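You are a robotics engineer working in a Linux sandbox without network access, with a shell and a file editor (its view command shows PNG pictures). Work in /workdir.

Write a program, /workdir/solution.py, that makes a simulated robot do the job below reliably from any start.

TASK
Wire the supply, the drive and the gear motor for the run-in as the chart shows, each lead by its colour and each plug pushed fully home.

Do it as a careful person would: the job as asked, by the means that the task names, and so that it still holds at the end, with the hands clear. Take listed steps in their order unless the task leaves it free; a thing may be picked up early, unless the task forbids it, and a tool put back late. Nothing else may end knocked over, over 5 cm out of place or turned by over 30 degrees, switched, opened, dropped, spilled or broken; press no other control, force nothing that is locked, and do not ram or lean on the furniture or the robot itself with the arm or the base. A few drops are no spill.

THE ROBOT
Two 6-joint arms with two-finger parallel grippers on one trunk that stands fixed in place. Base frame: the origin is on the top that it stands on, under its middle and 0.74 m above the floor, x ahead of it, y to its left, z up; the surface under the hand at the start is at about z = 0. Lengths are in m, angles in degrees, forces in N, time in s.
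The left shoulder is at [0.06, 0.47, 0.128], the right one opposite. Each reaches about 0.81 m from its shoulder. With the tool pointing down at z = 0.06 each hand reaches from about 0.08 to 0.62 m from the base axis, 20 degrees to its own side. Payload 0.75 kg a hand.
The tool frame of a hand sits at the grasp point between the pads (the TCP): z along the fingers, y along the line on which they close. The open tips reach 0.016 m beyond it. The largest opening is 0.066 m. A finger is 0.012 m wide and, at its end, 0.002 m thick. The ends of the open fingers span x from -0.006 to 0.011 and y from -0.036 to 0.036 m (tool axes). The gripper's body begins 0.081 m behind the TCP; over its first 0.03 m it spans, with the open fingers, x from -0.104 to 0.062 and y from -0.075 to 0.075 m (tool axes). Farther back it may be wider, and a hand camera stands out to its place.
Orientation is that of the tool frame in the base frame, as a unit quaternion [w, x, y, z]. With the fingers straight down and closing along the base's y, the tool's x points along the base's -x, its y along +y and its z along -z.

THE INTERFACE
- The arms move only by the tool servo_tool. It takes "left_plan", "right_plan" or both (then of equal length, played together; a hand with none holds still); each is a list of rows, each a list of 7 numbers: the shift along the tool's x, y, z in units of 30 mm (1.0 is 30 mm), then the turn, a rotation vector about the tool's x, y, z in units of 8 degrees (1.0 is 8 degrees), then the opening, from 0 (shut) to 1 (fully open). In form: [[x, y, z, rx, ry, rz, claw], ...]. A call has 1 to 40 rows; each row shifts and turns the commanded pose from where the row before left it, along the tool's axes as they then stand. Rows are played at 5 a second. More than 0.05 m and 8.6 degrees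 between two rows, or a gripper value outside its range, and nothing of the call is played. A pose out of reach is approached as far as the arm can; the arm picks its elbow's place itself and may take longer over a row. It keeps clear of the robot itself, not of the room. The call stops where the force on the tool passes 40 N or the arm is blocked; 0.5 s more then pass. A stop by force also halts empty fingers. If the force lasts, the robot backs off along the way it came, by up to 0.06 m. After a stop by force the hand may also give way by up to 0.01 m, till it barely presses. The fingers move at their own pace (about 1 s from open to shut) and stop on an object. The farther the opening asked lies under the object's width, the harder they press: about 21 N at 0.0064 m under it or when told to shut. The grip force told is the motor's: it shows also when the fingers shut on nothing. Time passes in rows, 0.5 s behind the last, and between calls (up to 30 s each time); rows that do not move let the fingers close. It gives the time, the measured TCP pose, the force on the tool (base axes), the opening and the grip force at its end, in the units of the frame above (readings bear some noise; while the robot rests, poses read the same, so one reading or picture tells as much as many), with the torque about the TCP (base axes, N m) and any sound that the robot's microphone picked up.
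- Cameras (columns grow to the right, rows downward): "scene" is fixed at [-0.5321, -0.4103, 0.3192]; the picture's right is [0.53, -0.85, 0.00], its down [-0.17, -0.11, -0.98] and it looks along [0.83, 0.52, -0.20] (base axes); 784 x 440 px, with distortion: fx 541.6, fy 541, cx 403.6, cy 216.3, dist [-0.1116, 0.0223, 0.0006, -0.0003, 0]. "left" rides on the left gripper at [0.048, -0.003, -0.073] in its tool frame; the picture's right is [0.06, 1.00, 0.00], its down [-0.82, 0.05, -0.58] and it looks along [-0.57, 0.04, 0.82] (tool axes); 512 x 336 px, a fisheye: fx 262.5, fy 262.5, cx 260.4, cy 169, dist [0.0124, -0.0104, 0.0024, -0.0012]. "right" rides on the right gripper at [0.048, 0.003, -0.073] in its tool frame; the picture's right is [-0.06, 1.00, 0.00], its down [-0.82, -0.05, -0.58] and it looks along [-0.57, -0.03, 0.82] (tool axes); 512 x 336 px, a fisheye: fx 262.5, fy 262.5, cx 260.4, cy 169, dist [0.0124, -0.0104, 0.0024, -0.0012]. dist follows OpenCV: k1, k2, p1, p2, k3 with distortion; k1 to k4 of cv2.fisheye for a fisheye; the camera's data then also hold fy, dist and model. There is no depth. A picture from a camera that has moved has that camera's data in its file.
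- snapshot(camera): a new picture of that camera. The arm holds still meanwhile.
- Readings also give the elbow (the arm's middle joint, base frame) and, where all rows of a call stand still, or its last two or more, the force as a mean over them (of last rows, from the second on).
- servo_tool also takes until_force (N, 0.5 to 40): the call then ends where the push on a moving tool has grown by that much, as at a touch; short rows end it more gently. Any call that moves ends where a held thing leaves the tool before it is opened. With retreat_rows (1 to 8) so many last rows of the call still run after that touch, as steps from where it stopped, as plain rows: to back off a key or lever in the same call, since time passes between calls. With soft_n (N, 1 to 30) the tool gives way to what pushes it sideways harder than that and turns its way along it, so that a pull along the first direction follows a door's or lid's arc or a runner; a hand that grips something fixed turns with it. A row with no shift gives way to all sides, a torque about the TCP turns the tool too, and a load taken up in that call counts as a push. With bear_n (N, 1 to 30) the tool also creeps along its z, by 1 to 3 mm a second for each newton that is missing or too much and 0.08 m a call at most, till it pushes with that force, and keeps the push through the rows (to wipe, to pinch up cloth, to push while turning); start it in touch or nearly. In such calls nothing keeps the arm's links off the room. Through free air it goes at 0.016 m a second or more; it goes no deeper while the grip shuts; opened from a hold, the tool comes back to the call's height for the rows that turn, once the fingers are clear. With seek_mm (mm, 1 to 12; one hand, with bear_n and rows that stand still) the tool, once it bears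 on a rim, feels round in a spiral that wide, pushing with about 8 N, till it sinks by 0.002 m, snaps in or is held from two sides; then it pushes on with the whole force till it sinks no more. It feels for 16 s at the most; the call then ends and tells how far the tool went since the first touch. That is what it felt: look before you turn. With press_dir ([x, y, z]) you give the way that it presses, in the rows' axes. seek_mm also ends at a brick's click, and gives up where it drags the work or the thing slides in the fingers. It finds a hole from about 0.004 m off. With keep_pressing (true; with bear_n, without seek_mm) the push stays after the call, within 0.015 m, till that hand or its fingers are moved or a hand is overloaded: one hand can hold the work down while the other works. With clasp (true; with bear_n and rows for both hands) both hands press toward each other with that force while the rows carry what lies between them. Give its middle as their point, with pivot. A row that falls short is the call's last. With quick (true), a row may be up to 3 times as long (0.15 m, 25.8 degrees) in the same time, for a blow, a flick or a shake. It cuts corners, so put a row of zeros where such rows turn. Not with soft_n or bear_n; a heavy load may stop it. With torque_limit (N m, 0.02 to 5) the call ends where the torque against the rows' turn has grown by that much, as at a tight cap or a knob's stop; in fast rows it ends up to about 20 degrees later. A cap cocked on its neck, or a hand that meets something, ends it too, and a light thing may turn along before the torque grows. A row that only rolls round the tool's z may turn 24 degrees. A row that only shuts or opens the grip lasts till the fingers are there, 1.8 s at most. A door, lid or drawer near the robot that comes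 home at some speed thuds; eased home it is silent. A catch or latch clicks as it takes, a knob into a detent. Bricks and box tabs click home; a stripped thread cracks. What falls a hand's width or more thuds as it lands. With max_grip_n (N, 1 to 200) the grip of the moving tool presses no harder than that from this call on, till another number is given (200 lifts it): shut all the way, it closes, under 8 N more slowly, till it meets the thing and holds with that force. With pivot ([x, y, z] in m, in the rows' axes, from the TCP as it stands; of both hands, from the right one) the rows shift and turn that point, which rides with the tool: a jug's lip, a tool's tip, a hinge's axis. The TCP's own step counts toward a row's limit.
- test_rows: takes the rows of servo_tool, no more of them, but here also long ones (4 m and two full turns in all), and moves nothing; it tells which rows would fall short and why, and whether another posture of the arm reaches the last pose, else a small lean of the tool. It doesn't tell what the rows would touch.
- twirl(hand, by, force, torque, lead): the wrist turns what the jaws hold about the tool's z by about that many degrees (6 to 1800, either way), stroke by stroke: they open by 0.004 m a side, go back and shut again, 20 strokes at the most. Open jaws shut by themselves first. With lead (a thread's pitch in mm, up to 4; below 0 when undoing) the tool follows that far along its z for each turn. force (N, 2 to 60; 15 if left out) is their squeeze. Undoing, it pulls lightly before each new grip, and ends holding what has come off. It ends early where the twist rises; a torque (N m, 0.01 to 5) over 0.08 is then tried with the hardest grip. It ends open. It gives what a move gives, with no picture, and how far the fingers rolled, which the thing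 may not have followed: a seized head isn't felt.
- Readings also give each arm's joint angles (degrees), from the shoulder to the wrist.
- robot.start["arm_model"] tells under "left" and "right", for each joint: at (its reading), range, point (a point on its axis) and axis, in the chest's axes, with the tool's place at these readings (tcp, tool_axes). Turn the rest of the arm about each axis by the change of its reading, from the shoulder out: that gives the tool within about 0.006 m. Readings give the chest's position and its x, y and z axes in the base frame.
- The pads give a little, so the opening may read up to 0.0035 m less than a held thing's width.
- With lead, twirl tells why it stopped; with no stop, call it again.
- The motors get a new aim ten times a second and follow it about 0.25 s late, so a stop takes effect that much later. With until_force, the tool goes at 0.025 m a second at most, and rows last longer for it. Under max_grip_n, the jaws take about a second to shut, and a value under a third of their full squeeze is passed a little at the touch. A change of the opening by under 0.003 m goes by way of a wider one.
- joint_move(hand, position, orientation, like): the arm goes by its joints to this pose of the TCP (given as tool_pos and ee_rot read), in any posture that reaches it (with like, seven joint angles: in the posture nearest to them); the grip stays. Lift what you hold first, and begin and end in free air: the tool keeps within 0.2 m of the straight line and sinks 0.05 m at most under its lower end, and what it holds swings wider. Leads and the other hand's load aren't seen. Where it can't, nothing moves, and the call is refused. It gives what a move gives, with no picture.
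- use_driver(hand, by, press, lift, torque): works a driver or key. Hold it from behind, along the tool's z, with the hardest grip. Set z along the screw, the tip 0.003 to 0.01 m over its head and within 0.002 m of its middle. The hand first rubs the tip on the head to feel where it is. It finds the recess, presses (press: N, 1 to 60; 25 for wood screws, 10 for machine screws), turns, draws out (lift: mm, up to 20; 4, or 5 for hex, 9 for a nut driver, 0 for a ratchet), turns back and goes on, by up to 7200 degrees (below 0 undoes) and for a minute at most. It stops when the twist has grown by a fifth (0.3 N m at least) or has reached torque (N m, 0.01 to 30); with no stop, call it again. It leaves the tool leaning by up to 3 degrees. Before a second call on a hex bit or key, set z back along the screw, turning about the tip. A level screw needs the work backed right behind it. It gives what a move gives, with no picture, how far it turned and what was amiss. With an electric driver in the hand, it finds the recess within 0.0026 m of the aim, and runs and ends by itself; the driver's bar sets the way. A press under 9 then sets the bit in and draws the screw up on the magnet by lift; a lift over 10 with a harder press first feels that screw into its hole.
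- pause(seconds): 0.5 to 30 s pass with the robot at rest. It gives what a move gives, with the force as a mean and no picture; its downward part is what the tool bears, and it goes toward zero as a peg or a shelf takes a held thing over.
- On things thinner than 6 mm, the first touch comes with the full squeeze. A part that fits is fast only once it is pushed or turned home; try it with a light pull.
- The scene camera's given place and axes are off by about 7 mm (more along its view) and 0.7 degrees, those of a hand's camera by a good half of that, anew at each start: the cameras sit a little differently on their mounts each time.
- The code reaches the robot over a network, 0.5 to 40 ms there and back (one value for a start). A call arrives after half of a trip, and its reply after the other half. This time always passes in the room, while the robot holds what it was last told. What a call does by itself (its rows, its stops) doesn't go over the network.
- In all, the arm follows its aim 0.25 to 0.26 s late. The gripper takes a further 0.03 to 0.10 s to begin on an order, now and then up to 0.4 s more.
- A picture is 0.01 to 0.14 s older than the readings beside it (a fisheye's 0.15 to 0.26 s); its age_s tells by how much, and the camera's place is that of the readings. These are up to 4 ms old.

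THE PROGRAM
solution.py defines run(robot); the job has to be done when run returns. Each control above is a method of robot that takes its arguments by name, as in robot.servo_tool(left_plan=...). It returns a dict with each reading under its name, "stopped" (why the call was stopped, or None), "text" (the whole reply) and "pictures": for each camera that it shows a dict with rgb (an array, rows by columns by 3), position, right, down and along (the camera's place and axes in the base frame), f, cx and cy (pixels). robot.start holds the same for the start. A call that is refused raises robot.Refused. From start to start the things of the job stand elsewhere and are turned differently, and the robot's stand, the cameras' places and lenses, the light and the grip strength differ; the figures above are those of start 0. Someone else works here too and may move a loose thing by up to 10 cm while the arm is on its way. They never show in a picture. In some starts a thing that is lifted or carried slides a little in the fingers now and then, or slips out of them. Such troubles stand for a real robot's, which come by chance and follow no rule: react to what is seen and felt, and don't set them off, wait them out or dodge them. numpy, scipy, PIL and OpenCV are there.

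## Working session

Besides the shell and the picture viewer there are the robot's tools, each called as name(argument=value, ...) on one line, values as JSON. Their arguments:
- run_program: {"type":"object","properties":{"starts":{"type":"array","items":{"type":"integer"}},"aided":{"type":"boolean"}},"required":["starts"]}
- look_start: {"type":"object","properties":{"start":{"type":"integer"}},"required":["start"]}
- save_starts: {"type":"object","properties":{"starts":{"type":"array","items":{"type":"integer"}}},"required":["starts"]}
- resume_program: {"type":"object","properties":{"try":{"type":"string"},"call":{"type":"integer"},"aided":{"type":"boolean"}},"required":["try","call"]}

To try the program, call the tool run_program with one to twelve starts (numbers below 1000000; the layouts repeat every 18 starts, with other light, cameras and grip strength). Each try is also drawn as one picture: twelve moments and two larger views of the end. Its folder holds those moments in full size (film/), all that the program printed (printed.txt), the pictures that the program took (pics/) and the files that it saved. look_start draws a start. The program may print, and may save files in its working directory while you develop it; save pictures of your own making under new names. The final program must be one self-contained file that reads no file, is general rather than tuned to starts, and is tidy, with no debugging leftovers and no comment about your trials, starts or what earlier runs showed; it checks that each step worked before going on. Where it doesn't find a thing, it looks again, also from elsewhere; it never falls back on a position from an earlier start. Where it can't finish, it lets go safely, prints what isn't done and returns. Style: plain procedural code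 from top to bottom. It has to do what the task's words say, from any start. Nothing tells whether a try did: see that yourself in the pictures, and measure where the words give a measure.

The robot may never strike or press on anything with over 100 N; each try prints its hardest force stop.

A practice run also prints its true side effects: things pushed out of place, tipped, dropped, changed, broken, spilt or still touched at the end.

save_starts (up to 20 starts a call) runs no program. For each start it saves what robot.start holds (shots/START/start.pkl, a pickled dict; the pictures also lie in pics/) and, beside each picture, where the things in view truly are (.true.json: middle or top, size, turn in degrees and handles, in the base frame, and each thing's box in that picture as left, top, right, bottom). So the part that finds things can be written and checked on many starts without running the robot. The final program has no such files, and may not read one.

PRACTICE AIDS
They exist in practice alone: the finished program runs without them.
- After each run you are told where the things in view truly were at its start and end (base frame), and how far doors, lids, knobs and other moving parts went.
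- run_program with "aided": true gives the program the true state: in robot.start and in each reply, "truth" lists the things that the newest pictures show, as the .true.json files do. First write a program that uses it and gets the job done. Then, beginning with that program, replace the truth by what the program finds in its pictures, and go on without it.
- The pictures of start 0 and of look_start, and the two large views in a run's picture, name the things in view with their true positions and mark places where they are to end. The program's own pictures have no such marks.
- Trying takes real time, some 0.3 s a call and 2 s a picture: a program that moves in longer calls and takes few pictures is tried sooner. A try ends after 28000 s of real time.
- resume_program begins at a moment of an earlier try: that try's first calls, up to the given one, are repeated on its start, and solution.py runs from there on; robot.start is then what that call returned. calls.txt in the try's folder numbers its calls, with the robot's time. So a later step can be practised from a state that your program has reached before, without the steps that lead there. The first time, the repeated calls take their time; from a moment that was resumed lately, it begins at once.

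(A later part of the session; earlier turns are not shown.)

View /workdir/v/h.png

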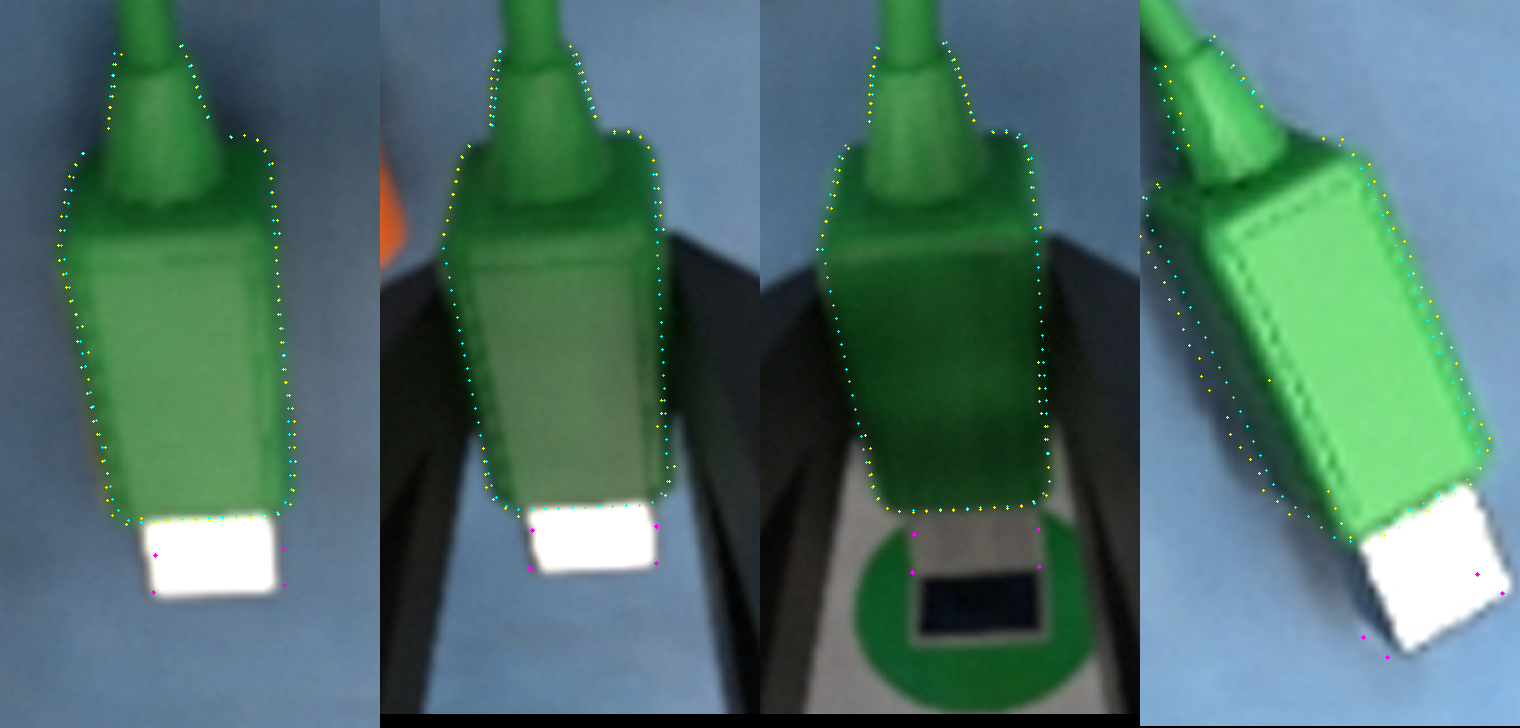

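```bash
cd /workdir; ls; wc -l src/*.py dev/*.py; cat dev/build.sh; cat src/a_base.py src/b_bench.py
```

```text
dev
pics
runs
shots
solution.py
src
start0
v
   214 src/a_base.py
    59 src/b_bench.py
   119 src/c_move.py
   175 src/d_calib.py
    97 src/e_plug.py
   155 src/f_route.py
    50 src/g_start.py
   114 src/h_find.py
    45 src/j_insert.py
    20 dev/an6.py
    24 dev/an7.py
    18 dev/ba0.py
    59 dev/ba1.py
    21 dev/ba2.py
    36 dev/ba3.py
    42 dev/base.py
    19 dev/cam.py
    38 dev/discs0.py
    25 dev/e1.py
    30 dev/e2.py
    26 dev/e3.py
    19 dev/e4.py
    13 dev/e5.py
    15 dev/e6.py
    19 dev/edge.py
    20 dev/fake.py
    59 dev/hook.py
    54 dev/joint.py
    21 dev/joint2.py
    28 dev/kin.py
    61 dev/lib.py
    13 dev/mont.py
    16 dev/recal_all.py
    12 dev/steps.py
     9 dev/t_bench.py
    36 dev/t_cal.py
    64 dev/t_plug.py
    44 dev/t_shape.py
    55 dev/t_shape2.py
    20 dev/t_z.py
    17 dev/wire.py
    10 dev/x1.py
    18 dev/x2.py
    92 dev/x3.py
    21 dev/x4.py
    15 dev/x5.py
    69 dev/xlib.py
  2206 total
#!/bin/bash
# usage: build.sh [experiment.py ...]   (dev build with logging hook)
cd /workdir; cat src/*.py "$@" dev/hook.py > solution.py; python3 -c "import ast;ast.parse(open('solution.py').read())" && wc -l solution.py
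"""Wire the supply, the drive and the gear motor with the four coloured leads.

Lengths are in metres and angles in degrees.  The bench frame has its origin on the bench under the middle of the
drive's face, x into the faces, y to the left along them and z up.  A pose is a pair (position, rotation matrix).
"""
import itertools

import cv2
import numpy as np
from scipy import ndimage
from scipy.spatial.transform import Rotation

HANDS = ("left", "right")
SIDE = {"left": 1.0, "right": -1.0}
COLOURS = ("red", "black", "orange", "green")

# The three faces stand in one plane; each socket is a coloured disc at this place along it.
SOCKETS = {
    "24 V": ("red", 0.299), "12 V": ("red", 0.249), "0 V": ("black", 0.199),
    "+": ("red", 0.081), "-": ("black", 0.029), "MOTOR": ("orange", -0.027), "ENCODER": ("green", -0.083),
    "motor POWER": ("orange", -0.211), "motor ENCODER": ("green", -0.269),
}
SOCKET_HEIGHT = 0.048
DISC_RADIUS = 0.0135

# The arm: shoulder, elbow offset, link lengths and joint ranges.
SHOULDER = np.array([0.06, 0.47, 0.1283])
ELBOW = np.array([0.05956, 0.0, 0.3])
FOREARM = 0.3
HAND_LENGTH = 0.2
JOINT_LOW = np.array([-172.0, -100.0, 8.0, -120.0, 12.0, -172.5])
JOINT_HIGH = np.array([172.0, 67.0, 174.0, 120.0, 122.0, 172.5])
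FULL_OPENING = 0.066
TIP_REACH = 0.016


# ---------------------------------------------------------------- geometry

def unit(v):
    v = np.asarray(v, float)
    return v / (np.linalg.norm(v, axis=-1, keepdims=True) + 1e-12)


def wrap(angle):
    return (angle + 180.0) % 360.0 - 180.0


def ramp(value, zero, one):
    return np.clip((value - zero) / (one - zero), 0.0, 1.0)


def rot_x(angle):
    c, s = np.cos(np.radians(angle)), np.sin(np.radians(angle))
    return np.array([[1, 0, 0], [0, c, -s], [0, s, c]])


def rot_y(angle):
    c, s = np.cos(np.radians(angle)), np.sin(np.radians(angle))
    return np.array([[c, 0, s], [0, 1, 0], [-s, 0, c]])


def rot_z(angle):
    c, s = np.cos(np.radians(angle)), np.sin(np.radians(angle))
    return np.array([[c, -s, 0], [s, c, 0], [0, 0, 1]])


def turn(vector):
    return cv2.Rodrigues(np.radians(np.asarray(vector, float)))[0]


def turn_of(matrix):
    return Rotation.from_matrix(matrix).as_rotvec(degrees=True)


def compose(outer, inner):
    return outer[0] + outer[1] @ inner[0], outer[1] @ inner[1]


def moved(pose, shift):
    return pose[0] + shift, pose[1]


def invert(pose):
    return -pose[1].T @ pose[0], pose[1].T


def apply(pose, points):
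    return np.asarray(points, float) @ pose[1].T + pose[0]


def tool_axes(heading, pitch=0.0, roll=0.0):
    """Fingers down with the camera looking toward the heading; pitch leans the fingertips that way."""
    return rot_z(heading) @ rot_y(-pitch) @ rot_x(roll) @ rot_y(180)


def tool_angles(axes):
    heading, pitch, roll = Rotation.from_matrix(axes @ rot_y(180)).as_euler("ZYX", degrees=True)
    return np.array([heading, -pitch, roll])


def least_squares(residual, start, centre, spread, rounds=4):
    """Robust Gauss-Newton fit of residuals (in standard deviations) with a normal prior on the parameters."""
    x = np.array(start, float)
    for done in range(rounds):
        error = residual(x)
        slope = np.array([(residual(x + step) - error) / 1e-3 for step in np.diag(spread) * 1e-3]).T
        scale = max(2.0, 2.0 * np.median(abs(error))) if len(error) else 1.0
        weighted = slope / (1.0 + (error / scale) ** 2)[:, None] if done else slope
        x -= spread * np.linalg.solve(weighted.T @ slope + np.eye(len(x)), weighted.T @ error + (x - centre) / spread)
    return x


# ---------------------------------------------------------------- kinematics

def shoulder(hand):
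    return SHOULDER * [1, SIDE[hand], 1]


def arm_chain(hand, q):
    """Elbow, wrist and tool pose at these joint angles."""
    upper = rot_z(-SIDE[hand] * q[0]) @ rot_y(q[1])
    fore = upper @ rot_y(q[2] - 90)
    axes = fore @ rot_x(-SIDE[hand] * q[3]) @ rot_y(q[4]) @ rot_x(-SIDE[hand] * q[5]) @ rot_y(90)
    elbow = shoulder(hand) + upper @ ELBOW
    wrist = elbow + FOREARM * fore[:, 0]
    return elbow, wrist, (wrist + HAND_LENGTH * axes[:, 2], axes)


def forward(hand, q):
    return arm_chain(hand, q)[2]


def inverse(hand, pose):
    """Joint angles (elbow up) for a tool pose, or None beyond the arm's length."""
    to_wrist = pose[0] - HAND_LENGTH * pose[1][:, 2] - shoulder(hand)
    out, span, upper = np.hypot(*to_wrist[:2]), np.linalg.norm(to_wrist), np.linalg.norm(ELBOW)
    if not 0.05 < span < upper + FOREARM - 1e-4:
        return None
    swing = np.degrees(np.arctan2(to_wrist[1], to_wrist[0]))
    rise = np.arctan2(to_wrist[2], out) + np.arccos((upper ** 2 + span ** 2 - FOREARM ** 2) / (2 * upper * span))
    lean = 90 - np.degrees(rise + np.arctan2(ELBOW[0], ELBOW[2]))
    droop = np.degrees(np.arctan2(upper * np.sin(rise) - to_wrist[2], out - upper * np.cos(rise)))
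    m = (rot_z(swing) @ rot_y(droop)).T @ pose[1] @ rot_y(-90)
    twist, bend, roll = np.degrees([np.arctan2(m[1, 0], -m[2, 0]), np.arccos(np.clip(m[0, 0], -1, 1)),
                                    np.arctan2(m[0, 1], m[0, 2])])
    return np.array([-SIDE[hand] * swing, lean, droop - lean + 90, -SIDE[hand] * twist, bend, -SIDE[hand] * roll])


def jacobian(hand, q):
    """Shift (m) and turn (degrees) of the tool for a degree of each joint."""
    p, axes = forward(hand, q)
    poses = [forward(hand, q + step) for step in np.eye(6) * 1e-3]
    return np.array([np.r_[a - p, turn_of(b @ axes.T)] for a, b in poses]).T / 1e-3


# ---------------------------------------------------------------- pictures

def given_camera(picture):
    u, _, vt = np.linalg.svd(np.array([picture["right"], picture["down"], picture["along"]]).T)
    return np.array(picture["position"], float), u @ vt


def lens(picture, slope):
    """Distance from the picture's middle, in focal lengths, of a ray this many radians off the axis."""
    k = picture["dist"]
    if picture["model"] == "fisheye":
        return slope * np.polyval([k[3], k[2], k[1], k[0], 1.0], slope ** 2)
    r = np.tan(np.minimum(slope, 1.0))
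    return r * np.polyval([k[4], k[1], k[0], 1.0], r ** 2)


def project(picture, points):
    """Pixels of points given in the camera's frame."""
    across = np.hypot(points[..., 0], points[..., 1]) + 1e-12
    scale = lens(picture, np.arctan2(across, points[..., 2])) / across
    return points[..., :2] * scale[..., None] * [picture["f"], picture["fy"]] + [picture["cx"], picture["cy"]]


def rays(picture, pixels):
    flat = (np.asarray(pixels, float) - [picture["cx"], picture["cy"]]) / [picture["f"], picture["fy"]]
    slopes = np.linspace(0, 1.5 if picture["model"] == "fisheye" else 1.0, 600)
    slope = np.interp(np.linalg.norm(flat, axis=-1), lens(picture, slopes), slopes)[..., None]
    return np.concatenate([unit(flat) * np.sin(slope), np.cos(slope)], axis=-1)


def on_level(picture, camera, pixels, height):
    ray = rays(picture, pixels) @ camera[1].T
    return camera[0] + ray * ((height - camera[0][2]) / np.minimum(ray[..., 2:], -1e-3))


def sample(image, pixels):
    if image.ndim == 3:
        return np.stack([sample(image[..., k], pixels) for k in range(image.shape[2])], axis=-1)
    return ndimage.map_coordinates(image, [pixels[..., 1], pixels[..., 0]], output=float, order=1, mode="nearest")


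def inside(picture, pixels, margin):
    rows, columns = picture["rgb"].shape[:2]
    return np.all((pixels >= margin) & (pixels <= [columns - 1 - margin, rows - 1 - margin]), axis=-1)


def likeness(rgb, colour):
    """How much (0 to 1) each colour value looks like the named colour."""
    r, g, b = np.moveaxis(np.asarray(rgb, np.float32), -1, 0)
    hue = (g - b) / (np.maximum(r - np.minimum(g, b), 0) + 5)
    if colour == "red":
        return ramp((r - np.maximum(g, b)) / (r + 10), 0.2, 0.42) * ramp(hue, 0.24, 0.14)
    if colour == "orange":
        return ramp((r - b) / (r + 10), 0.3, 0.5) * ramp(hue, 0.15, 0.25) * ramp(hue, 0.62, 0.52)
    if colour == "green":
        return ramp((g - r) / (g + 10), 0.22, 0.38) * ramp((g - b) / (g + 10), 0.04, 0.18)
    if colour == "blue":
        return ramp((b - r) / (b + 10), 0.17, 0.3) * ramp((b - g) / (b + 10), 0.0, 0.1)
    return ramp(np.maximum(np.maximum(r, g), b), 70, 40)


# ---------------------------------------------------------------- finding the sockets

def socket_place(name):
    return np.array([0.0, SOCKETS[name][1], SOCKET_HEIGHT])


def bench_pose(place):
    return np.array([place[0], place[1], 0.0]), rot_z(place[2])


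def blobs(picture, colour):
    """Middles of the small compact patches of a colour."""
    mask = ndimage.binary_fill_holes(likeness(picture["rgb"], colour) > 0.4).astype(np.uint8)
    _, _, stats, middles = cv2.connectedComponentsWithStats(mask)
    size, longest = stats[:, cv2.CC_STAT_AREA], stats[:, 2:4].max(axis=1)
    return middles[(size >= 6) & (longest < 60) & (size > 0.15 * longest ** 2)]


def find_bench(picture):
    """Rough (x, y, turn) of the row of sockets from one picture, or None."""
    camera = given_camera(picture)
    names = [name for name in SOCKETS if SOCKETS[name][0] != "black"]
    places = np.array([socket_place(name) for name in names])
    pixels = {colour: blobs(picture, colour) for colour in ("red", "orange", "green")}
    seen = []
    for k, name in enumerate(names):
        for pixel in pixels[SOCKETS[name][0]]:
            spot = on_level(picture, camera, pixel, SOCKET_HEIGHT)
            if np.hypot(*spot[:2]) < 0.9:
                seen.append((k, pixel, spot))
    best = (3.0, None)
    for (i, _, a), (j, _, b) in itertools.combinations(seen, 2):
        apart = places[i, 1] - places[j, 1]
        if apart < 0.1 or abs(np.linalg.norm(a - b) / apart - 1) > 0.15:
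            continue
        along = (a - b) / apart
        expected = project(picture, apply(invert(camera), a + np.outer(places[:, 1] - places[i, 1], along)))
        matches = {}
        for k, pixel, _ in seen:
            miss = np.linalg.norm(pixel - expected[k]) / picture["f"] * np.linalg.norm(a - camera[0])
            if miss < matches.get(k, (0.009,))[0]:
                matches[k] = (miss, pixel)
        score = sum(1 - 0.5 * miss / 0.009 for miss, _ in matches.values())
        place = np.r_[(a - places[i, 1] * along)[:2], np.degrees(np.arctan2(-along[0], along[1]))]
        if score > best[0] and apply(invert(bench_pose(place)), camera[0])[0] < -0.03:
            best = (score, place, matches)
    if best[1] is None:
        return None
    _, place, matches = best

    def residual(x):
        view = camera[0] + x[3:6], turn(x[6:]) @ camera[1]
        expected = project(picture, apply(compose(invert(view), bench_pose(x)), places[list(matches)]))
        return (expected - [pixel for _, pixel in matches.values()]).ravel()

    start = np.r_[place, np.zeros(6)]
    return least_squares(residual, start, start, np.r_[0.1, 0.1, 10, [0.005] * 3, [0.7] * 3])[:3]
```

```bash
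cd /workdir; cat src/c_move.py src/d_calib.py src/e_plug.py
```

```text
# ---------------------------------------------------------------- moving the arms

def take_reading(job, reply):
    """Keep the joint angles (sharpened by the finer reading of the tool's place) and the grip of both arms."""
    for hand in HANDS:
        q = np.delete(np.array(reply[hand + "_joint angles"], float), 2)
        slope = jacobian(hand, q)[:3]
        miss = reply[hand + "_tool_pos"] - forward(hand, q)[0]
        job[hand]["q"] = q + slope.T @ np.linalg.solve(slope @ slope.T + 0.003 ** 2 * np.eye(3), miss)
        job[hand]["opening"] = reply[hand + "_opening"]
        job[hand]["force"] = np.array(reply.get(hand + "_mean force", reply[hand + "_wrist_force"]), float)


def footing(hand, bench, errors):
    """The pose that takes places worked out from an arm's joints into the bench frame."""
    tilt = turn([errors[15], errors[16], 0.0])
    return compose(invert(bench_pose(bench)), (shoulder(hand) - tilt @ shoulder(hand) + errors[12:15], tilt))


def tool(job, hand, q=None):
    """The true pose of the tool in the bench frame."""
    arm = job[hand]
    return compose(arm["footing"], forward(hand, (arm["q"] if q is None else q) + arm["errors"][:6]))


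def joints_for(job, hand, pose):
    """The joint readings at which the tool truly has this pose, or None where the arm cannot."""
    q = inverse(hand, compose(invert(job[hand]["footing"]), pose))
    if q is None:
        return None
    q = q - job[hand]["errors"][:6]
    return q if np.all(q > JOINT_LOW) and np.all(q < JOINT_HIGH) else None


def friction_band(hand, q):
    """How far each joint's command leads it at rest under its load, and how much more it takes to move it."""
    out = np.hypot(*(arm_chain(hand, q)[1] - shoulder(hand))[:2])
    return np.array([0.0, 0.25 - 3.2 * out, -0.45, -0.1, 0.0, 0.0]), np.array([0.11, 0.3 + 1.7 * out, 0.32, 0.04, 0.04, 0.04])


def send(job, hand, aims, opening=None, rest=1):
    """Play commanded joint angles as rows and wait; True if the arm was not stopped."""
    arm = job[hand]
    arm["claw"] = arm["claw"] if opening is None else float(np.clip(opening / FULL_OPENING, 0, 1))
    rows, last = [], forward(hand, arm["aim"])
    for aim in aims:
        goal = forward(hand, aim)
        spin = turn_of(last[1].T @ goal[1])
        parts = int(max(np.linalg.norm(goal[0] - last[0]) / 0.045, np.linalg.norm(spin) / 8.2)) + 1
        for part in range(parts):
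            axes = last[1] @ turn(spin * part / parts)
            rows.append([*(axes.T @ (goal[0] - last[0]) / parts / 0.03), *(spin / parts / 8), arm["claw"]])
        last, arm["aim"] = goal, aim
    rows += [[0.0] * 6 + [arm["claw"]]] * rest
    for first in range(0, len(rows), 40):
        reply = job["robot"].servo_tool(**{hand + "_plan": np.array(rows[first:first + 40]).tolist()})
        take_reading(job, reply)
        job["heard"] += " " + str(reply.get("heard", ""))
        if reply["stopped"] or any("out of reach" in key for key in reply):
            arm["aim"] = arm["q"].copy()
            arm["unsure"] = not (reply["stopped"] and "now the measured one" in reply["stopped"])
            return False
    return True


def follow(job, hand, path, opening=None, rest=1, learn=0.7):
    """Lead the joints through these angles, each command ahead by the joint's friction, and learn that friction.

    The motors' aims follow a command only once it is some way off, so the wrist rolls a little before the last one.
    """
    arm = job[hand]
    aims, last, way = [], arm["q"], np.zeros(6, int)
    for q in path:
        way = np.where(abs(q - last) > 0.02, np.sign(q - last), way).astype(int)
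        sag, friction = friction_band(hand, q)
        aims.append(q + sag + way * friction + arm["lag"][0] + way * arm["lag"][1])
        last = q
    free = send(job, hand, aims[:-1] + [aims[-1] + [0, 0, 0, 0, 0, ROLL_BACK], aims[-1]], opening, rest)
    if free:
        miss = learn * np.clip(last - arm["q"], -0.6, 0.6)
        arm["lag"] += [miss * np.r_[0.7 * abs(way[:3]), 1, 1, 0.5], miss * np.r_[0.3 * way[:3], 0, 0, 0]]
        arm["lag"] = np.clip(arm["lag"], [[-1.2], [-0.08]], [[1.2], [0.3]])
    return free


def straight_path(job, hand, start, goal, step=0.02):
    """Joint angles along the straight line between two sets of joint angles, or None where it leaves the reach."""
    ends = []
    for q in (start, goal):
        place, axes = tool(job, hand, q)
        angles = tool_angles(axes)
        wound = SIDE[hand] * (q[5] - q[0]) - job["bench"][2]
        angles[0] = wound + wrap(angles[0] - wound)
        ends.append(np.r_[place, angles])
    change = ends[1] - ends[0]
    count = int(max(np.linalg.norm(change[:3]) / step, np.linalg.norm(change[3:]) / 7.0)) + 1
    path = []
    for k in range(1, count):
        between = ends[0] + change * k / count
        path.append(joints_for(job, hand, (between[:3], tool_axes(*between[3:]))))
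    return None if any(q is None for q in path) else path + [goal]


def nudge_for(job, hand, pose, point):
    """The joint step that brings a point of the tool to its place in this pose; the angles count for less."""
    arm = job[hand]
    now = tool(job, hand)
    to_bench = arm["footing"][1]
    slope = jacobian(hand, arm["q"] + arm["errors"][:6])
    spin = to_bench @ slope[3:]
    shift = to_bench @ slope[:3] + np.cross(np.radians(spin.T), now[1] @ point).T
    miss = np.r_[(apply(pose, point) - apply(now, point)) / 0.0003, turn_of(pose[1] @ now[1].T) / 0.6]
    slope = np.vstack([shift / 0.0003, spin / 0.6])
    return np.linalg.solve(slope.T @ slope + 0.05 * np.eye(6), slope.T @ miss)


ROLL_BACK = 1.6


# ---------------------------------------------------------------- calibration on the sockets

def camera_in_tool(arm, errors=None):
    errors = arm["errors"] if errors is None else errors
    return arm["mount"][0] + errors[6:9], arm["mount"][1] @ turn(errors[9:12])


def camera_of(job, view, bench=None, errors=None):
    """The true pose in the bench frame of the camera that took a view."""
    arm = job[view["hand"]]
    errors = arm["errors"] if errors is None else errors
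    foot = arm["footing"] if bench is None else footing(view["hand"], bench, errors)
    return compose(foot, compose(forward(view["hand"], view["q"] + errors[:6]), camera_in_tool(arm, errors)))


def look(job, hand):
    view = dict(job["robot"].snapshot(camera=hand)["pictures"][hand])
    view.update(hand=hand, q=job[hand]["q"].copy(), opening=job[hand]["opening"])
    view["image"] = np.asarray(view["rgb"], np.float32)
    view["open"] = finger_distance(job, view)
    return view


def finger_outlines(opening, corners=None):
    """The outlines of both fingers as their camera sees them, in the tool's frame."""
    outline = FINGER_OUTLINE[:corners] + [0, opening / 2, 0]
    points = np.concatenate([np.linspace(a, b, 4, endpoint=False) + (b - a) / 8 for a, b in zip(outline, outline[1:])])
    return np.array([points, points * [1, -1, 1]])


def finger_distance(job, view):
    """For each pixel, how far it lies from the fingers and the dark corners of the picture."""
    arm = job[view["hand"]]
    rows, columns = np.indices(view["rgb"].shape[:2])
    clear = (np.hypot(columns - view["cx"], rows - view["cy"]) < 1.11 * view["f"]).astype(np.uint8)
    for outline in project(view, apply(invert(camera_in_tool(arm)), finger_outlines(view["opening"]))):
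        cv2.fillPoly(clear, [np.round(outline).astype(np.int32)], 0)
    return cv2.distanceTransform(clear, cv2.DIST_L2, 3) - (0 if arm["fingers"] else 14)


def finger_edges(job, views):
    """Points on the outline of the open fingers, from the brightest value of each pixel in these views."""
    view = dict(views[-1], image=np.max([view["image"] for view in views], axis=0))
    points = finger_outlines(view["opening"], 4)
    pixels = project(view, apply(invert(camera_in_tool(job[view["hand"]])), points))
    normals = unit(np.gradient(pixels, axis=1)[..., ::-1] * [1, -1]) * [[[1]], [[-1]]]
    edges = []
    for finger, outline, outward in zip(points, pixels, normals):
        shifts = np.stack(np.meshgrid(*[np.arange(-30, 31.0)] * 2), axis=-1).reshape(-1, 1, 2)
        bright = ramp(view["image"].max(axis=-1), 45, 80)
        step = (sample(bright, outline + shifts + 3 * outward) - sample(bright, outline + shifts - 3 * outward)).sum(axis=1)
        found, rating = find_edges(view, outline + shifts[np.argmax(step)], outward, 5,
                                   lambda inner, outer: ramp(outer.max(axis=-1) / (inner.max(axis=-1) + 1), 1.3, 1.6))
        edges.append((finger[rating > 0.5], found[rating > 0.5], outward[rating > 0.5]))
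    return [view] + [np.concatenate(pair) for pair in zip(*edges)]


def find_edges(view, pixels, normals, reach, is_edge):
    """Along each outward normal, the sub-pixel place of the nearest step from a thing to its surroundings.

    is_edge(inner, outer) rates the colours on both sides of a step from 0 to 1.  Gives the places and their ratings.
    """
    steps = np.arange(-reach - 3, reach + 3.01, 0.5)
    profile = sample(view["image"], pixels[:, None] + normals[:, None] * steps[:, None])
    inner, outer = (profile[:, 1:-11] + profile[:, :-12]) / 2, (profile[:, 11:-1] + profile[:, 12:]) / 2
    rating = is_edge(inner, outer)
    sharpness = np.linalg.norm(profile[:, 8:-4] - profile[:, 4:-8], axis=-1)
    best = np.argmax(rating * sharpness * (1 - 0.4 * abs(steps[6:-6]) / reach), axis=1)
    each = np.arange(len(pixels))
    inner, outer = inner[each, best], outer[each, best]
    window = profile[each[:, None], best[:, None] + np.arange(2, 11)]
    across = outer - inner
    weights = across + 2.0 * (across @ [0.3, 0.59, 0.11])[:, None] * [0.9, 1.77, 0.33]
    share = ((window - inner[:, None]) * weights[:, None]).sum(-1) / ((across * weights).sum(-1)[:, None] + 1e-6)
    places = pixels + normals * (steps[6:-6][best] + 2.25 - 0.5 * np.clip(share, -0.2, 1.2).sum(axis=1))[:, None]
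    return places, rating[each, best] * ramp(np.linalg.norm(across, axis=-1), 8, 20) * inside(view, places, 4)


def disc_rim(name, count=32, radius=DISC_RADIUS):
    angles = np.arange(count) * 2 * np.pi / count
    return socket_place(name) + radius * np.c_[0 * angles, np.cos(angles), np.sin(angles)]


def outline_normals(outline):
    along = np.roll(outline, -1, axis=0) - np.roll(outline, 1, axis=0)
    normals = unit(along[:, ::-1] * [1, -1])
    return normals * np.sign((normals * (outline - outline.mean(axis=0))).sum())


def face_likeness(rgb):
    top, low = rgb.max(axis=-1), rgb.min(axis=-1)
    return ramp((top - low) / (top + 10), 0.42, 0.3) * ramp(rgb[..., 1], 26, 40)


def disc_edges(view, camera, search):
    """Points of the discs' rims, their pixels and normals; search is how many pixels the camera may be off."""
    to_camera, rims = invert(camera), {}
    for name in SOCKETS:
        sight = camera[0] - socket_place(name)
        outline = project(view, apply(to_camera, disc_rim(name)))
        if -unit(sight)[0] > 0.22 and np.linalg.norm(sight) < 0.42 and inside(view, outline.mean(axis=0), 0):
            rims[name] = outline
    scores = {}
    for name, outline in rims.items():
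        middle = outline.mean(axis=0)
        shifts = np.stack(np.meshgrid(*[np.arange(-search, search + 1.0)] * 2), axis=-1)[..., None, :]
        like = likeness(view["image"], SOCKETS[name][0]) * (view["open"] > 1)
        inner = sample(like, middle + 0.72 * (outline[::2] - middle) + shifts)
        outer = sample(face_likeness(view["image"]) * (1 - like), middle + 1.3 * (outline[::2] - middle) + shifts)
        scores[name] = (inner * outer).mean(axis=-1)
    found = []
    if scores:
        together = sum(ndimage.maximum_filter(score, 1 + search // 3) ** 2 for score in scores.values())
        near = together > together.max() - 1e-6
        near = ndimage.binary_dilation(near, np.ones((3, 3)), iterations=1 + search // 5)
    for name, score in scores.items():
        score = ndimage.gaussian_filter(score, 1.0) * near
        row, column = np.unravel_index(np.argmax(score), score.shape)
        if score[row, column] < (0.5 if search > 8 else 0.2):
            continue
        colour, normals = SOCKETS[name][0], outline_normals(rims[name])
        pixels, rating = find_edges(
            view, rims[name] + [column - search, row - search], normals, 3,
            lambda inner, outer: likeness(inner, colour) * face_likeness(outer) * ramp(outer[..., 1] / (inner.min(axis=-1) + 4), 1.4, 2))
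        good = (rating > 0.5) & (sample(view["open"], pixels) > 4)
        if good.sum() >= 9:
            found.append((name, disc_rim(name)[good], pixels[good], normals[good]))
    return found


def edge_misses(view, to_camera, points, pixels, normals):
    return ((project(view, apply(to_camera, points)) - pixels) * normals).sum(axis=-1)


def disc_misses(view, camera, discs):
    points, pixels, normals = (np.concatenate([disc[k] for disc in discs]) for k in (1, 2, 3))
    return edge_misses(view, invert(camera), points, pixels, normals)


def calibrate(job):
    """Fit the bench's place, the joints' zero errors and the cameras' mounts to all views of the discs."""
    views = [view for view in job["views"] if view["discs"]]
    spread = np.r_[0.015, 0.015, 1.0, np.tile(np.r_[0.8, 0.8, 0.8, 2.0, 2.0, 3.0, [0.004] * 3, [0.3] * 3, [0.002] * 3, 0.25, 0.25, 0.3], 2)]
    whiteners = []

    def misses(x, view, wobble=0.0):
        errors = x[3:].reshape(2, -1)[HANDS.index(view["hand"])]
        return disc_misses(view, camera_of(job, dict(view, q=view["q"] + wobble), x[:3], errors), view["discs"]) + errors[17]

    def residual(x):
        parts = [whitener @ misses(x, view) for whitener, view in zip(whiteners, views)]
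        for hand, errors in zip(HANDS, x[3:].reshape(2, -1)):
            if job[hand]["fingers"]:
                view, *edges = job[hand]["fingers"]
                parts.append(edge_misses(view, invert(camera_in_tool(job[hand], errors)), *edges) / 0.7)
        return np.concatenate(parts + [np.zeros(0)])

    x = np.r_[job["bench"], job["left"]["errors"], job["right"]["errors"]]
    for view in views:
        slope = np.array([misses(x, view, step) - misses(x, view) for step in np.eye(6) * JOINT_WOBBLE])
        sizes, ways = np.linalg.eigh(slope.T @ slope + EDGE_NOISE ** 2 * np.eye(slope.shape[1]))
        whiteners.append((ways / np.sqrt(sizes)) @ ways.T)
    x = least_squares(residual, x, np.r_[job["rough bench"], np.zeros(36)], spread, rounds=5)
    job["bench"] = x[:3]
    for hand, errors in zip(HANDS, x[3:].reshape(2, -1)):
        job[hand].update(errors=errors, footing=footing(hand, x[:3], errors))


JOINT_WOBBLE = 0.05
EDGE_NOISE = 0.4
FINGER_OUTLINE = np.array([[-0.0197, 0.0051, -0.035], [-0.0018, 0.0, 0.0152], [0.0085, 0.0, 0.0162], [0.0186, 0.023, -0.035],
                           [0.0252, 0.0254, -0.0435], [0.0274, 0.027, -0.054], [0.0178, 0.0275, -0.059], [0.0174, 0.028, -0.085],
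                           [-0.037, 0.01, -0.085], [-0.0197, 0.0051, -0.035]])


# ---------------------------------------------------------------- measuring a plug

def plug_parts(colour):
    """Surface points of a plug's body and strain relief; x runs toward the pin from the front of the body."""
    angles = (np.arange(32) + 0.5) * 2 * np.pi / 32
    ring = np.c_[0 * angles, np.cos(angles), np.sin(angles)]
    half_width, half_height, corner, bevel = BOX_BODY if colour == "green" else ROUND_BODY
    core = np.sign(ring) * [0, half_width - corner, half_height - corner]
    stations = [(0, bevel), (0.3 * bevel, 0.3 * bevel), (bevel, 0), (BODY_LENGTH / 2, 0)]
    body = [core + ring * (corner - inset) - [x, 0, 0] for back, inset in stations for x in (back, BODY_LENGTH - back)]
    relief = [ring * 0.0045 - [BODY_LENGTH, 0, 0], ring * CABLE_RADIUS - [BODY_LENGTH + RELIEF_LENGTH, 0, 0]]
    return np.concatenate(body), np.concatenate(relief)


def plug_outline(view, colour, seen):
    """Points on the outline of a plug at this pose in the camera's frame, with their pixels and outward normals."""
    parts = plug_parts(colour)
    hulls = []
    for part in parts:
        corners = project(view, apply(seen, part)).astype(np.float32)
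        order = cv2.convexHull(corners, returnPoints=False).ravel()
        hulls.append((part[np.r_[order, order[0]]], corners[np.r_[order, order[0]]]))
    outline = []
    for (points, corners), (_, other) in zip(hulls, hulls[::-1]):
        run = np.r_[0, np.cumsum(np.linalg.norm(np.diff(corners, axis=0), axis=1))]
        marks = np.arange(0, run[-1], max(2.0, run[-1] / 80))
        points = np.stack([np.interp(marks, run, column) for column in points.T], axis=-1)
        pixels = project(view, apply(seen, points))
        free = np.array([cv2.pointPolygonTest(other, tuple(pixel.tolist()), True) < -2.5 for pixel in pixels])
        free &= points[:, 0] > 0.001 - BODY_LENGTH - RELIEF_LENGTH
        outline.append((points[free], pixels[free], outline_normals(pixels)[free]))
    return [np.concatenate(pair) for pair in zip(*outline)]


def dark_likeness(rgb):
    """Black plastic: dark, and not the blue of the bench in shadow."""
    r, g, b = np.moveaxis(np.asarray(rgb, np.float32), -1, 0)
    spread = (np.maximum(np.maximum(r, g), b) - np.minimum(np.minimum(r, g), b)) / (np.maximum(r, b) + 12)
    return ramp(g, 95, 70) * ramp(spread, 0.3, 0.18)


def lead_likeness(rgb, colour):
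    return dark_likeness(rgb) if colour == "black" else likeness(rgb, colour)


def plug_edges(view, colour, seen, reach):
    def is_edge(inner, outer):
        if colour == "black":
            return lead_likeness(inner, colour) * ramp(outer.max(axis=-1) - inner.max(axis=-1), 8, 20)
        return lead_likeness(inner, colour) * (1 - lead_likeness(outer, colour))

    points, pixels, normals = plug_outline(view, colour, seen)
    pixels, rating = find_edges(view, pixels, normals, reach, is_edge)
    visible = sample(view["open"], pixels) > 2
    good = visible & (rating > 0.4)
    return points[good], pixels[good], normals[good], max(visible.sum(), len(good) // 2, 1)


def shifted(pose, x):
    """A plug's pose, shifted along and turned about its own axes at the middle of its body."""
    middle = np.array([-BODY_LENGTH / 2, 0.0, 0.0])
    return compose(pose, (x[:3] + middle - turn(x[3:6]) @ middle, turn(x[3:6])))


def fit_plug(view, colour, camera, pose, spread, reaches=(7, 4, 3), touching=False):
    """Fit a plug's outline, starting at a pose known within the spread; also gives the share of the outline found.

    The outline may seem a little swollen, most at the sides.  A touching plug has the tip of its pin on the face.
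    """
    def misses(x):
        sideways = abs(points[:, 1]) / LYING_HEIGHT
        swell = x[6] + sideways ** 2 * (x[7] + x[8] * (1 + 2 * points[:, 0] / BODY_LENGTH))
        return edge_misses(view, compose(to_camera, shifted(pose, x)), points, pixels, normals) + swell

    def residual(x):
        gap = apply(shifted(pose, x), [PIN_LENGTH[colour], 0, 0])[0] - 0.0004
        return np.r_[misses(x) / (EDGE_NOISE * np.sqrt(max(len(points) / 25, 1))), touching * gap / 0.0004]

    x, to_camera, share = np.zeros(9), invert(camera), 0.0
    for reach in reaches:
        points, pixels, normals, count = plug_edges(view, colour, compose(to_camera, shifted(pose, x)), reach)
        if len(points) < 10:
            return pose, 0.0
        x = least_squares(residual, x, np.zeros(9), np.r_[spread, 0.25, 0.5, 0.4], rounds=3)
        share = np.sum(abs(misses(x)) < 1.2) / count
    return shifted(pose, x), share


BODY_LENGTH = 0.0297
ROUND_BODY = (0.0079, 0.0079, 0.0079, 0.0012)
BOX_BODY = (0.0074, 0.0068, 0.002, 0.002)
RELIEF_LENGTH = 0.011
PIN_LENGTH = {"red": 0.0132, "black": 0.0132, "orange": 0.0088, "green": 0.0122}
LYING_HEIGHT = 0.0075
CABLE_RADIUS = 0.0023
```

```bash
cd /workdir; cat src/f_route.py src/g_start.py
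```

```text
# ---------------------------------------------------------------- keeping clear

def hand_balls(opening):
    """Balls (middle in the tool's frame, radius) that cover the fingers, the gripper and the wrist."""
    finger = np.array([[-0.004, 0.001, 0.014, 0.002], [0.004, 0.001, 0.014, 0.002], [0.001, 0.005, 0.002, 0.007],
                       [0.0, 0.008, -0.013, 0.011], [-0.001, 0.012, -0.032, 0.016], [0.0, 0.011, -0.055, 0.02]])
    finger[:, 1] += opening / 2
    body = [[0, y, -0.1, 0.025] for y in (-0.055, -0.02, 0.02, 0.055)]
    body += [[x, 0, -0.11, 0.032] for x in (-0.08, -0.045, 0.04)] + [[0.048, 0, -0.085, 0.024]]
    return np.vstack([finger, finger * [1, -1, 1, 1], body, [[0, 0, -0.145, 0.04], [0, 0, -HAND_LENGTH, 0.04]]])


def arm_balls(job, hand, q, opening):
    """The balls of the hand and, last, eight along the arm, in the bench frame."""
    elbow, wrist, pose = arm_chain(hand, q + job[hand]["errors"][:6])
    balls = hand_balls(opening)
    links = np.vstack([np.linspace(wrist, elbow, 6)[1:], np.linspace(elbow, shoulder(hand), 5)[1:4]])
    return apply(job[hand]["footing"], np.vstack([apply(pose, balls[:, :3]), links])), np.r_[balls[:, 3], [0.033] * 8]


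def box_distance(points, boxes):
    beyond = np.maximum(boxes[:, 0] - points[..., None, :], points[..., None, :] - boxes[:, 1])
    return (np.linalg.norm(np.maximum(beyond, 0), axis=-1) + np.minimum(beyond.max(axis=-1), 0)).min(axis=-1)


def stand_distance(points):
    """Distance of points in the base frame from the robot's post and the feet of its arms."""
    off = np.linalg.norm(points[..., None, :2] - STAND[:, :2], axis=-1) - STAND[:, 2]
    above = points[..., 2:] - STAND[:, 3]
    drums = np.hypot(np.maximum(off, 0), np.maximum(above, 0)) + np.minimum(np.maximum(off, above), 0)
    pole = np.hypot(points[..., 0] + POST_LEAN * points[..., 2], points[..., 1]) - 0.022
    return np.minimum(drums.min(axis=-1), pole)


def standing_boxes(job):
    plugs = [socket_place(name) + [[-0.045, -0.009, -0.009], [0, 0.009, 0.009]] for name in job["plugged"]]
    return np.array(list(BOXES) + plugs)


def clearance(job, hand, q, opening):
    """The least gap between an arm and all that stands up from the bench."""
    points, radii = arm_balls(job, hand, q, opening)
    other = HANDS[hand == "left"]
    others, other_radii = arm_balls(job, other, job[other]["q"], FULL_OPENING)
    chart = np.max([(points - [0.1, 0, 0]) @ [-0.87, 0, 0.5], points[:, 2] - 0.29, abs(points[:, 1]) - 0.33], axis=0)
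    return min((np.minimum(box_distance(points, standing_boxes(job)), chart) - radii).min(),
               (stand_distance(apply(bench_pose(job["bench"]), points[:-8])) - radii[:-8]).min(),
               (np.linalg.norm(points[:, None] - others, axis=-1) - radii[:, None] - other_radii).min() - 0.02)


def feasible(job, hand, pose, opening, margin):
    """Joint angles for a pose that is in reach and clear by the margin, else None."""
    q = joints_for(job, hand, pose)
    return q if q is not None and clearance(job, hand, q, opening) >= margin else None


def ways_round(job, hand, start, goal):
    """Lists of joint angles to pass between two postures: straight, then ever higher and wider."""
    yield []
    ends = [tool(job, hand, q) for q in (start, goal)]
    for height in (0.11, 0.17, 0.24, 0.33):
        lifted = [(np.r_[place[:2], max(place[2], height)], axes) for place, axes in ends]
        drawn = [(np.r_[np.clip(place[0], -0.13, -0.1), place[1:]], axes) for place, axes in lifted]
        for poses in (lifted[:1], lifted[1:], lifted, drawn, [lifted[0], *drawn, lifted[1]]):
            stops = [joints_for(job, hand, pose) for pose in poses]
            if all(q is not None for q in stops):
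                yield stops
    for height in (0.2, 0.33):
        raised = [raised_posture(hand, q, height) for q in (start, goal)]
        yield raised
        yield [raised[0], np.r_[raised[0][:5], raised[1][5]], raised[1]]


def raised_posture(hand, q, height):
    """Fingers straight down at this height, with the same swing of the arm and roll of the wrist."""
    out = np.clip(np.hypot(*(arm_chain(hand, q)[1] - shoulder(hand))[:2]), 0.2, 0.4)
    plain = inverse(hand, (np.r_[shoulder(hand)[:2] + [out, 0], height], tool_axes(0)))
    return np.r_[q[0], plain[1:5], q[5]]


def route(job, hand, start, goal, opening, margin):
    """A clear path of joint angles from one posture to another, or None."""
    needed = min(margin, *(clearance(job, hand, q, opening) - 0.002 for q in (start, goal)))
    lowest = min(tool(job, hand, q)[0][2] for q in (start, goal)) - 0.005
    for stops in ways_round(job, hand, start, goal):
        path = []
        for a, b in zip([start] + stops, stops + [goal]):
            leg = straight_path(job, hand, a, b)
            path += leg or list(np.linspace(a, b, int(abs(b - a).max() / 3) + 2)[1:])
        if all(clearance(job, hand, q, opening) >= needed and tool(job, hand, q)[0][2] > min(lowest, 0.1) for q in path):
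            return path
    return None


def take_over(job, hand, rise=0.01):
    """Give the arm a known command just above where it stands."""
    place, axes = forward(hand, job[hand]["q"])
    aim = inverse(hand, (place + [0, 0, rise], axes))
    aim = job[hand]["q"] if aim is None else aim
    place, axes = forward(hand, aim)
    quaternion = np.roll(Rotation.from_matrix(axes).as_quat(), 1)
    try:
        take_reading(job, job["robot"].joint_move(hand=hand, position=place.tolist(), orientation=quaternion.tolist()))
    except job["robot"].Refused:
        aim = job[hand]["q"]
    job[hand].update(aim=aim.copy(), unsure=False)


def go(job, hand, goal, opening=None, margin=0.015):
    """Travel to these joint angles through free air; True if the arm got there."""
    arm = job[hand]
    for _ in range(2):
        if arm["unsure"]:
            take_over(job, hand)
        path = route(job, hand, arm["q"], goal, max(arm["opening"], opening or 0), margin)
        if path is None:
            return False
        if follow(job, hand, path, opening, rest=2):
            return True
    return False


def slide(job, hand, pose, opening=None, rest=1, learn=0.6):
    """Move the tool straight to a pose close by; True if it got there unhindered."""
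    if job[hand]["unsure"]:
        take_over(job, hand, 0.0)
    goal = joints_for(job, hand, pose)
    path = None if goal is None else straight_path(job, hand, job[hand]["q"], goal, 0.008)
    return path is not None and follow(job, hand, path, opening, rest, learn)


def park(job, hand):
    goal = raised_posture(hand, np.zeros(6), 0.32)
    return abs(job[hand]["q"] - goal).max() < 3 or go(job, hand, goal)


def nearest_posture(job, hand, place, heading, pitch, opening, margin):
    """Joint angles at or near a wished pose that are in reach and clear, or None."""
    options = itertools.product((0, 0.03, -0.03, 0.06), (0, 0.04, -0.04, 0.08, -0.08), (0, 0.03, 0.06), (0, -15, 15, -30),
                                (0, 15, -15, 30, -30), (0, 25, -25))
    for *shift, lean, roll, swing in sorted(options, key=lambda x: np.linalg.norm(np.divide(x, [.03, .04, .03, 12, 15, 20]))):
        q = feasible(job, hand, (np.add(place, shift), tool_axes(heading + swing, pitch + lean, roll)), opening, margin)
        if q is not None:
            return q
    return None


BOXES = np.array([[[0, 0.164, 0], [0.12, 0.334, 0.11]], [[0, -0.115, 0], [0.07, 0.115, 0.1]],
                  [[0, -0.305, 0], [0.05, -0.175, 0.097]], [[0.05, -0.41, 0], [0.18, -0.26, 0.14]],
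                  [[0.047, -0.362, 0], [0.12, -0.288, 0.255]]])
STAND = np.array([[0, 0, 0.053, 0.04], [-0.005, 0, 0.04, 0.085], [0.06, 0.47, 0.11, 0.022], [0.06, -0.47, 0.11, 0.022],
                  [0.06, 0.47, 0.065, 0.17], [0.06, -0.47, 0.065, 0.17]])
POST_LEAN = 0.27


# ---------------------------------------------------------------- getting ready

def new_job(robot):
    job = {"robot": robot, "views": [], "plugged": [], "bench": None, "heard": ""}
    for hand in HANDS:
        job[hand] = {"errors": np.zeros(18), "lag": np.zeros((2, 6)), "claw": 1.0, "fingers": None, "unsure": True}
    take_reading(job, robot.start)
    for hand in HANDS:
        job[hand]["mount"] = compose(invert(forward(hand, job[hand]["q"])), given_camera(robot.start["pictures"][hand]))
    return job


def assume_bench(job, place):
    job["bench"] = job["rough bench"] = place
    for hand in HANDS:
        job[hand]["footing"] = footing(hand, place, job[hand]["errors"])


def own_side(job, hand):
    """1 where the arm stands at the left end of the row of sockets, -1 at the right end."""
    return np.sign(apply(invert(bench_pose(job["bench"])), shoulder(hand))[1])


def learn_arm(job, hand):
    """Look at the sockets from several sides, to learn how the arm and its camera truly stand."""
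    side, views = own_side(job, hand), []
    for x, y, z, heading, pitch in CALIBRATION_POSES:
        known = sum(len(view["discs"]) for view in views) >= 6
        margin = 0.02 if known else 0.045
        goal = nearest_posture(job, hand, (x, side * y, z), side * heading, pitch, FULL_OPENING, margin)
        if goal is None or not go(job, hand, goal, FULL_OPENING, margin):
            continue
        view = look(job, hand)
        view["discs"] = disc_edges(view, camera_of(job, view), 16 if known else 45)
        views.append(view)
        job["views"].append(view)
        if len(views) > 2:
            job[hand]["fingers"] = finger_edges(job, views)
        calibrate(job)
    for view in views:
        view["open"] = finger_distance(job, view)
        view["discs"] = disc_edges(view, camera_of(job, view), 6)
    calibrate(job)
    return sum(len(view["discs"]) for view in views) >= 8


CALIBRATION_POSES = ((-0.1, 0.17, 0.19, 0, 0), (-0.1, 0.03, 0.15, 0, 8), (-0.09, 0.12, 0.1, -50, 5), (-0.06, 0.04, 0.075, 0, 15),
                     (-0.1, 0.12, 0.1, 50, 5), (-0.075, 0.24, 0.08, 0, 22), (-0.14, 0.25, 0.2, 0, -15), (-0.12, 0.08, 0.2, 0, -20))
```

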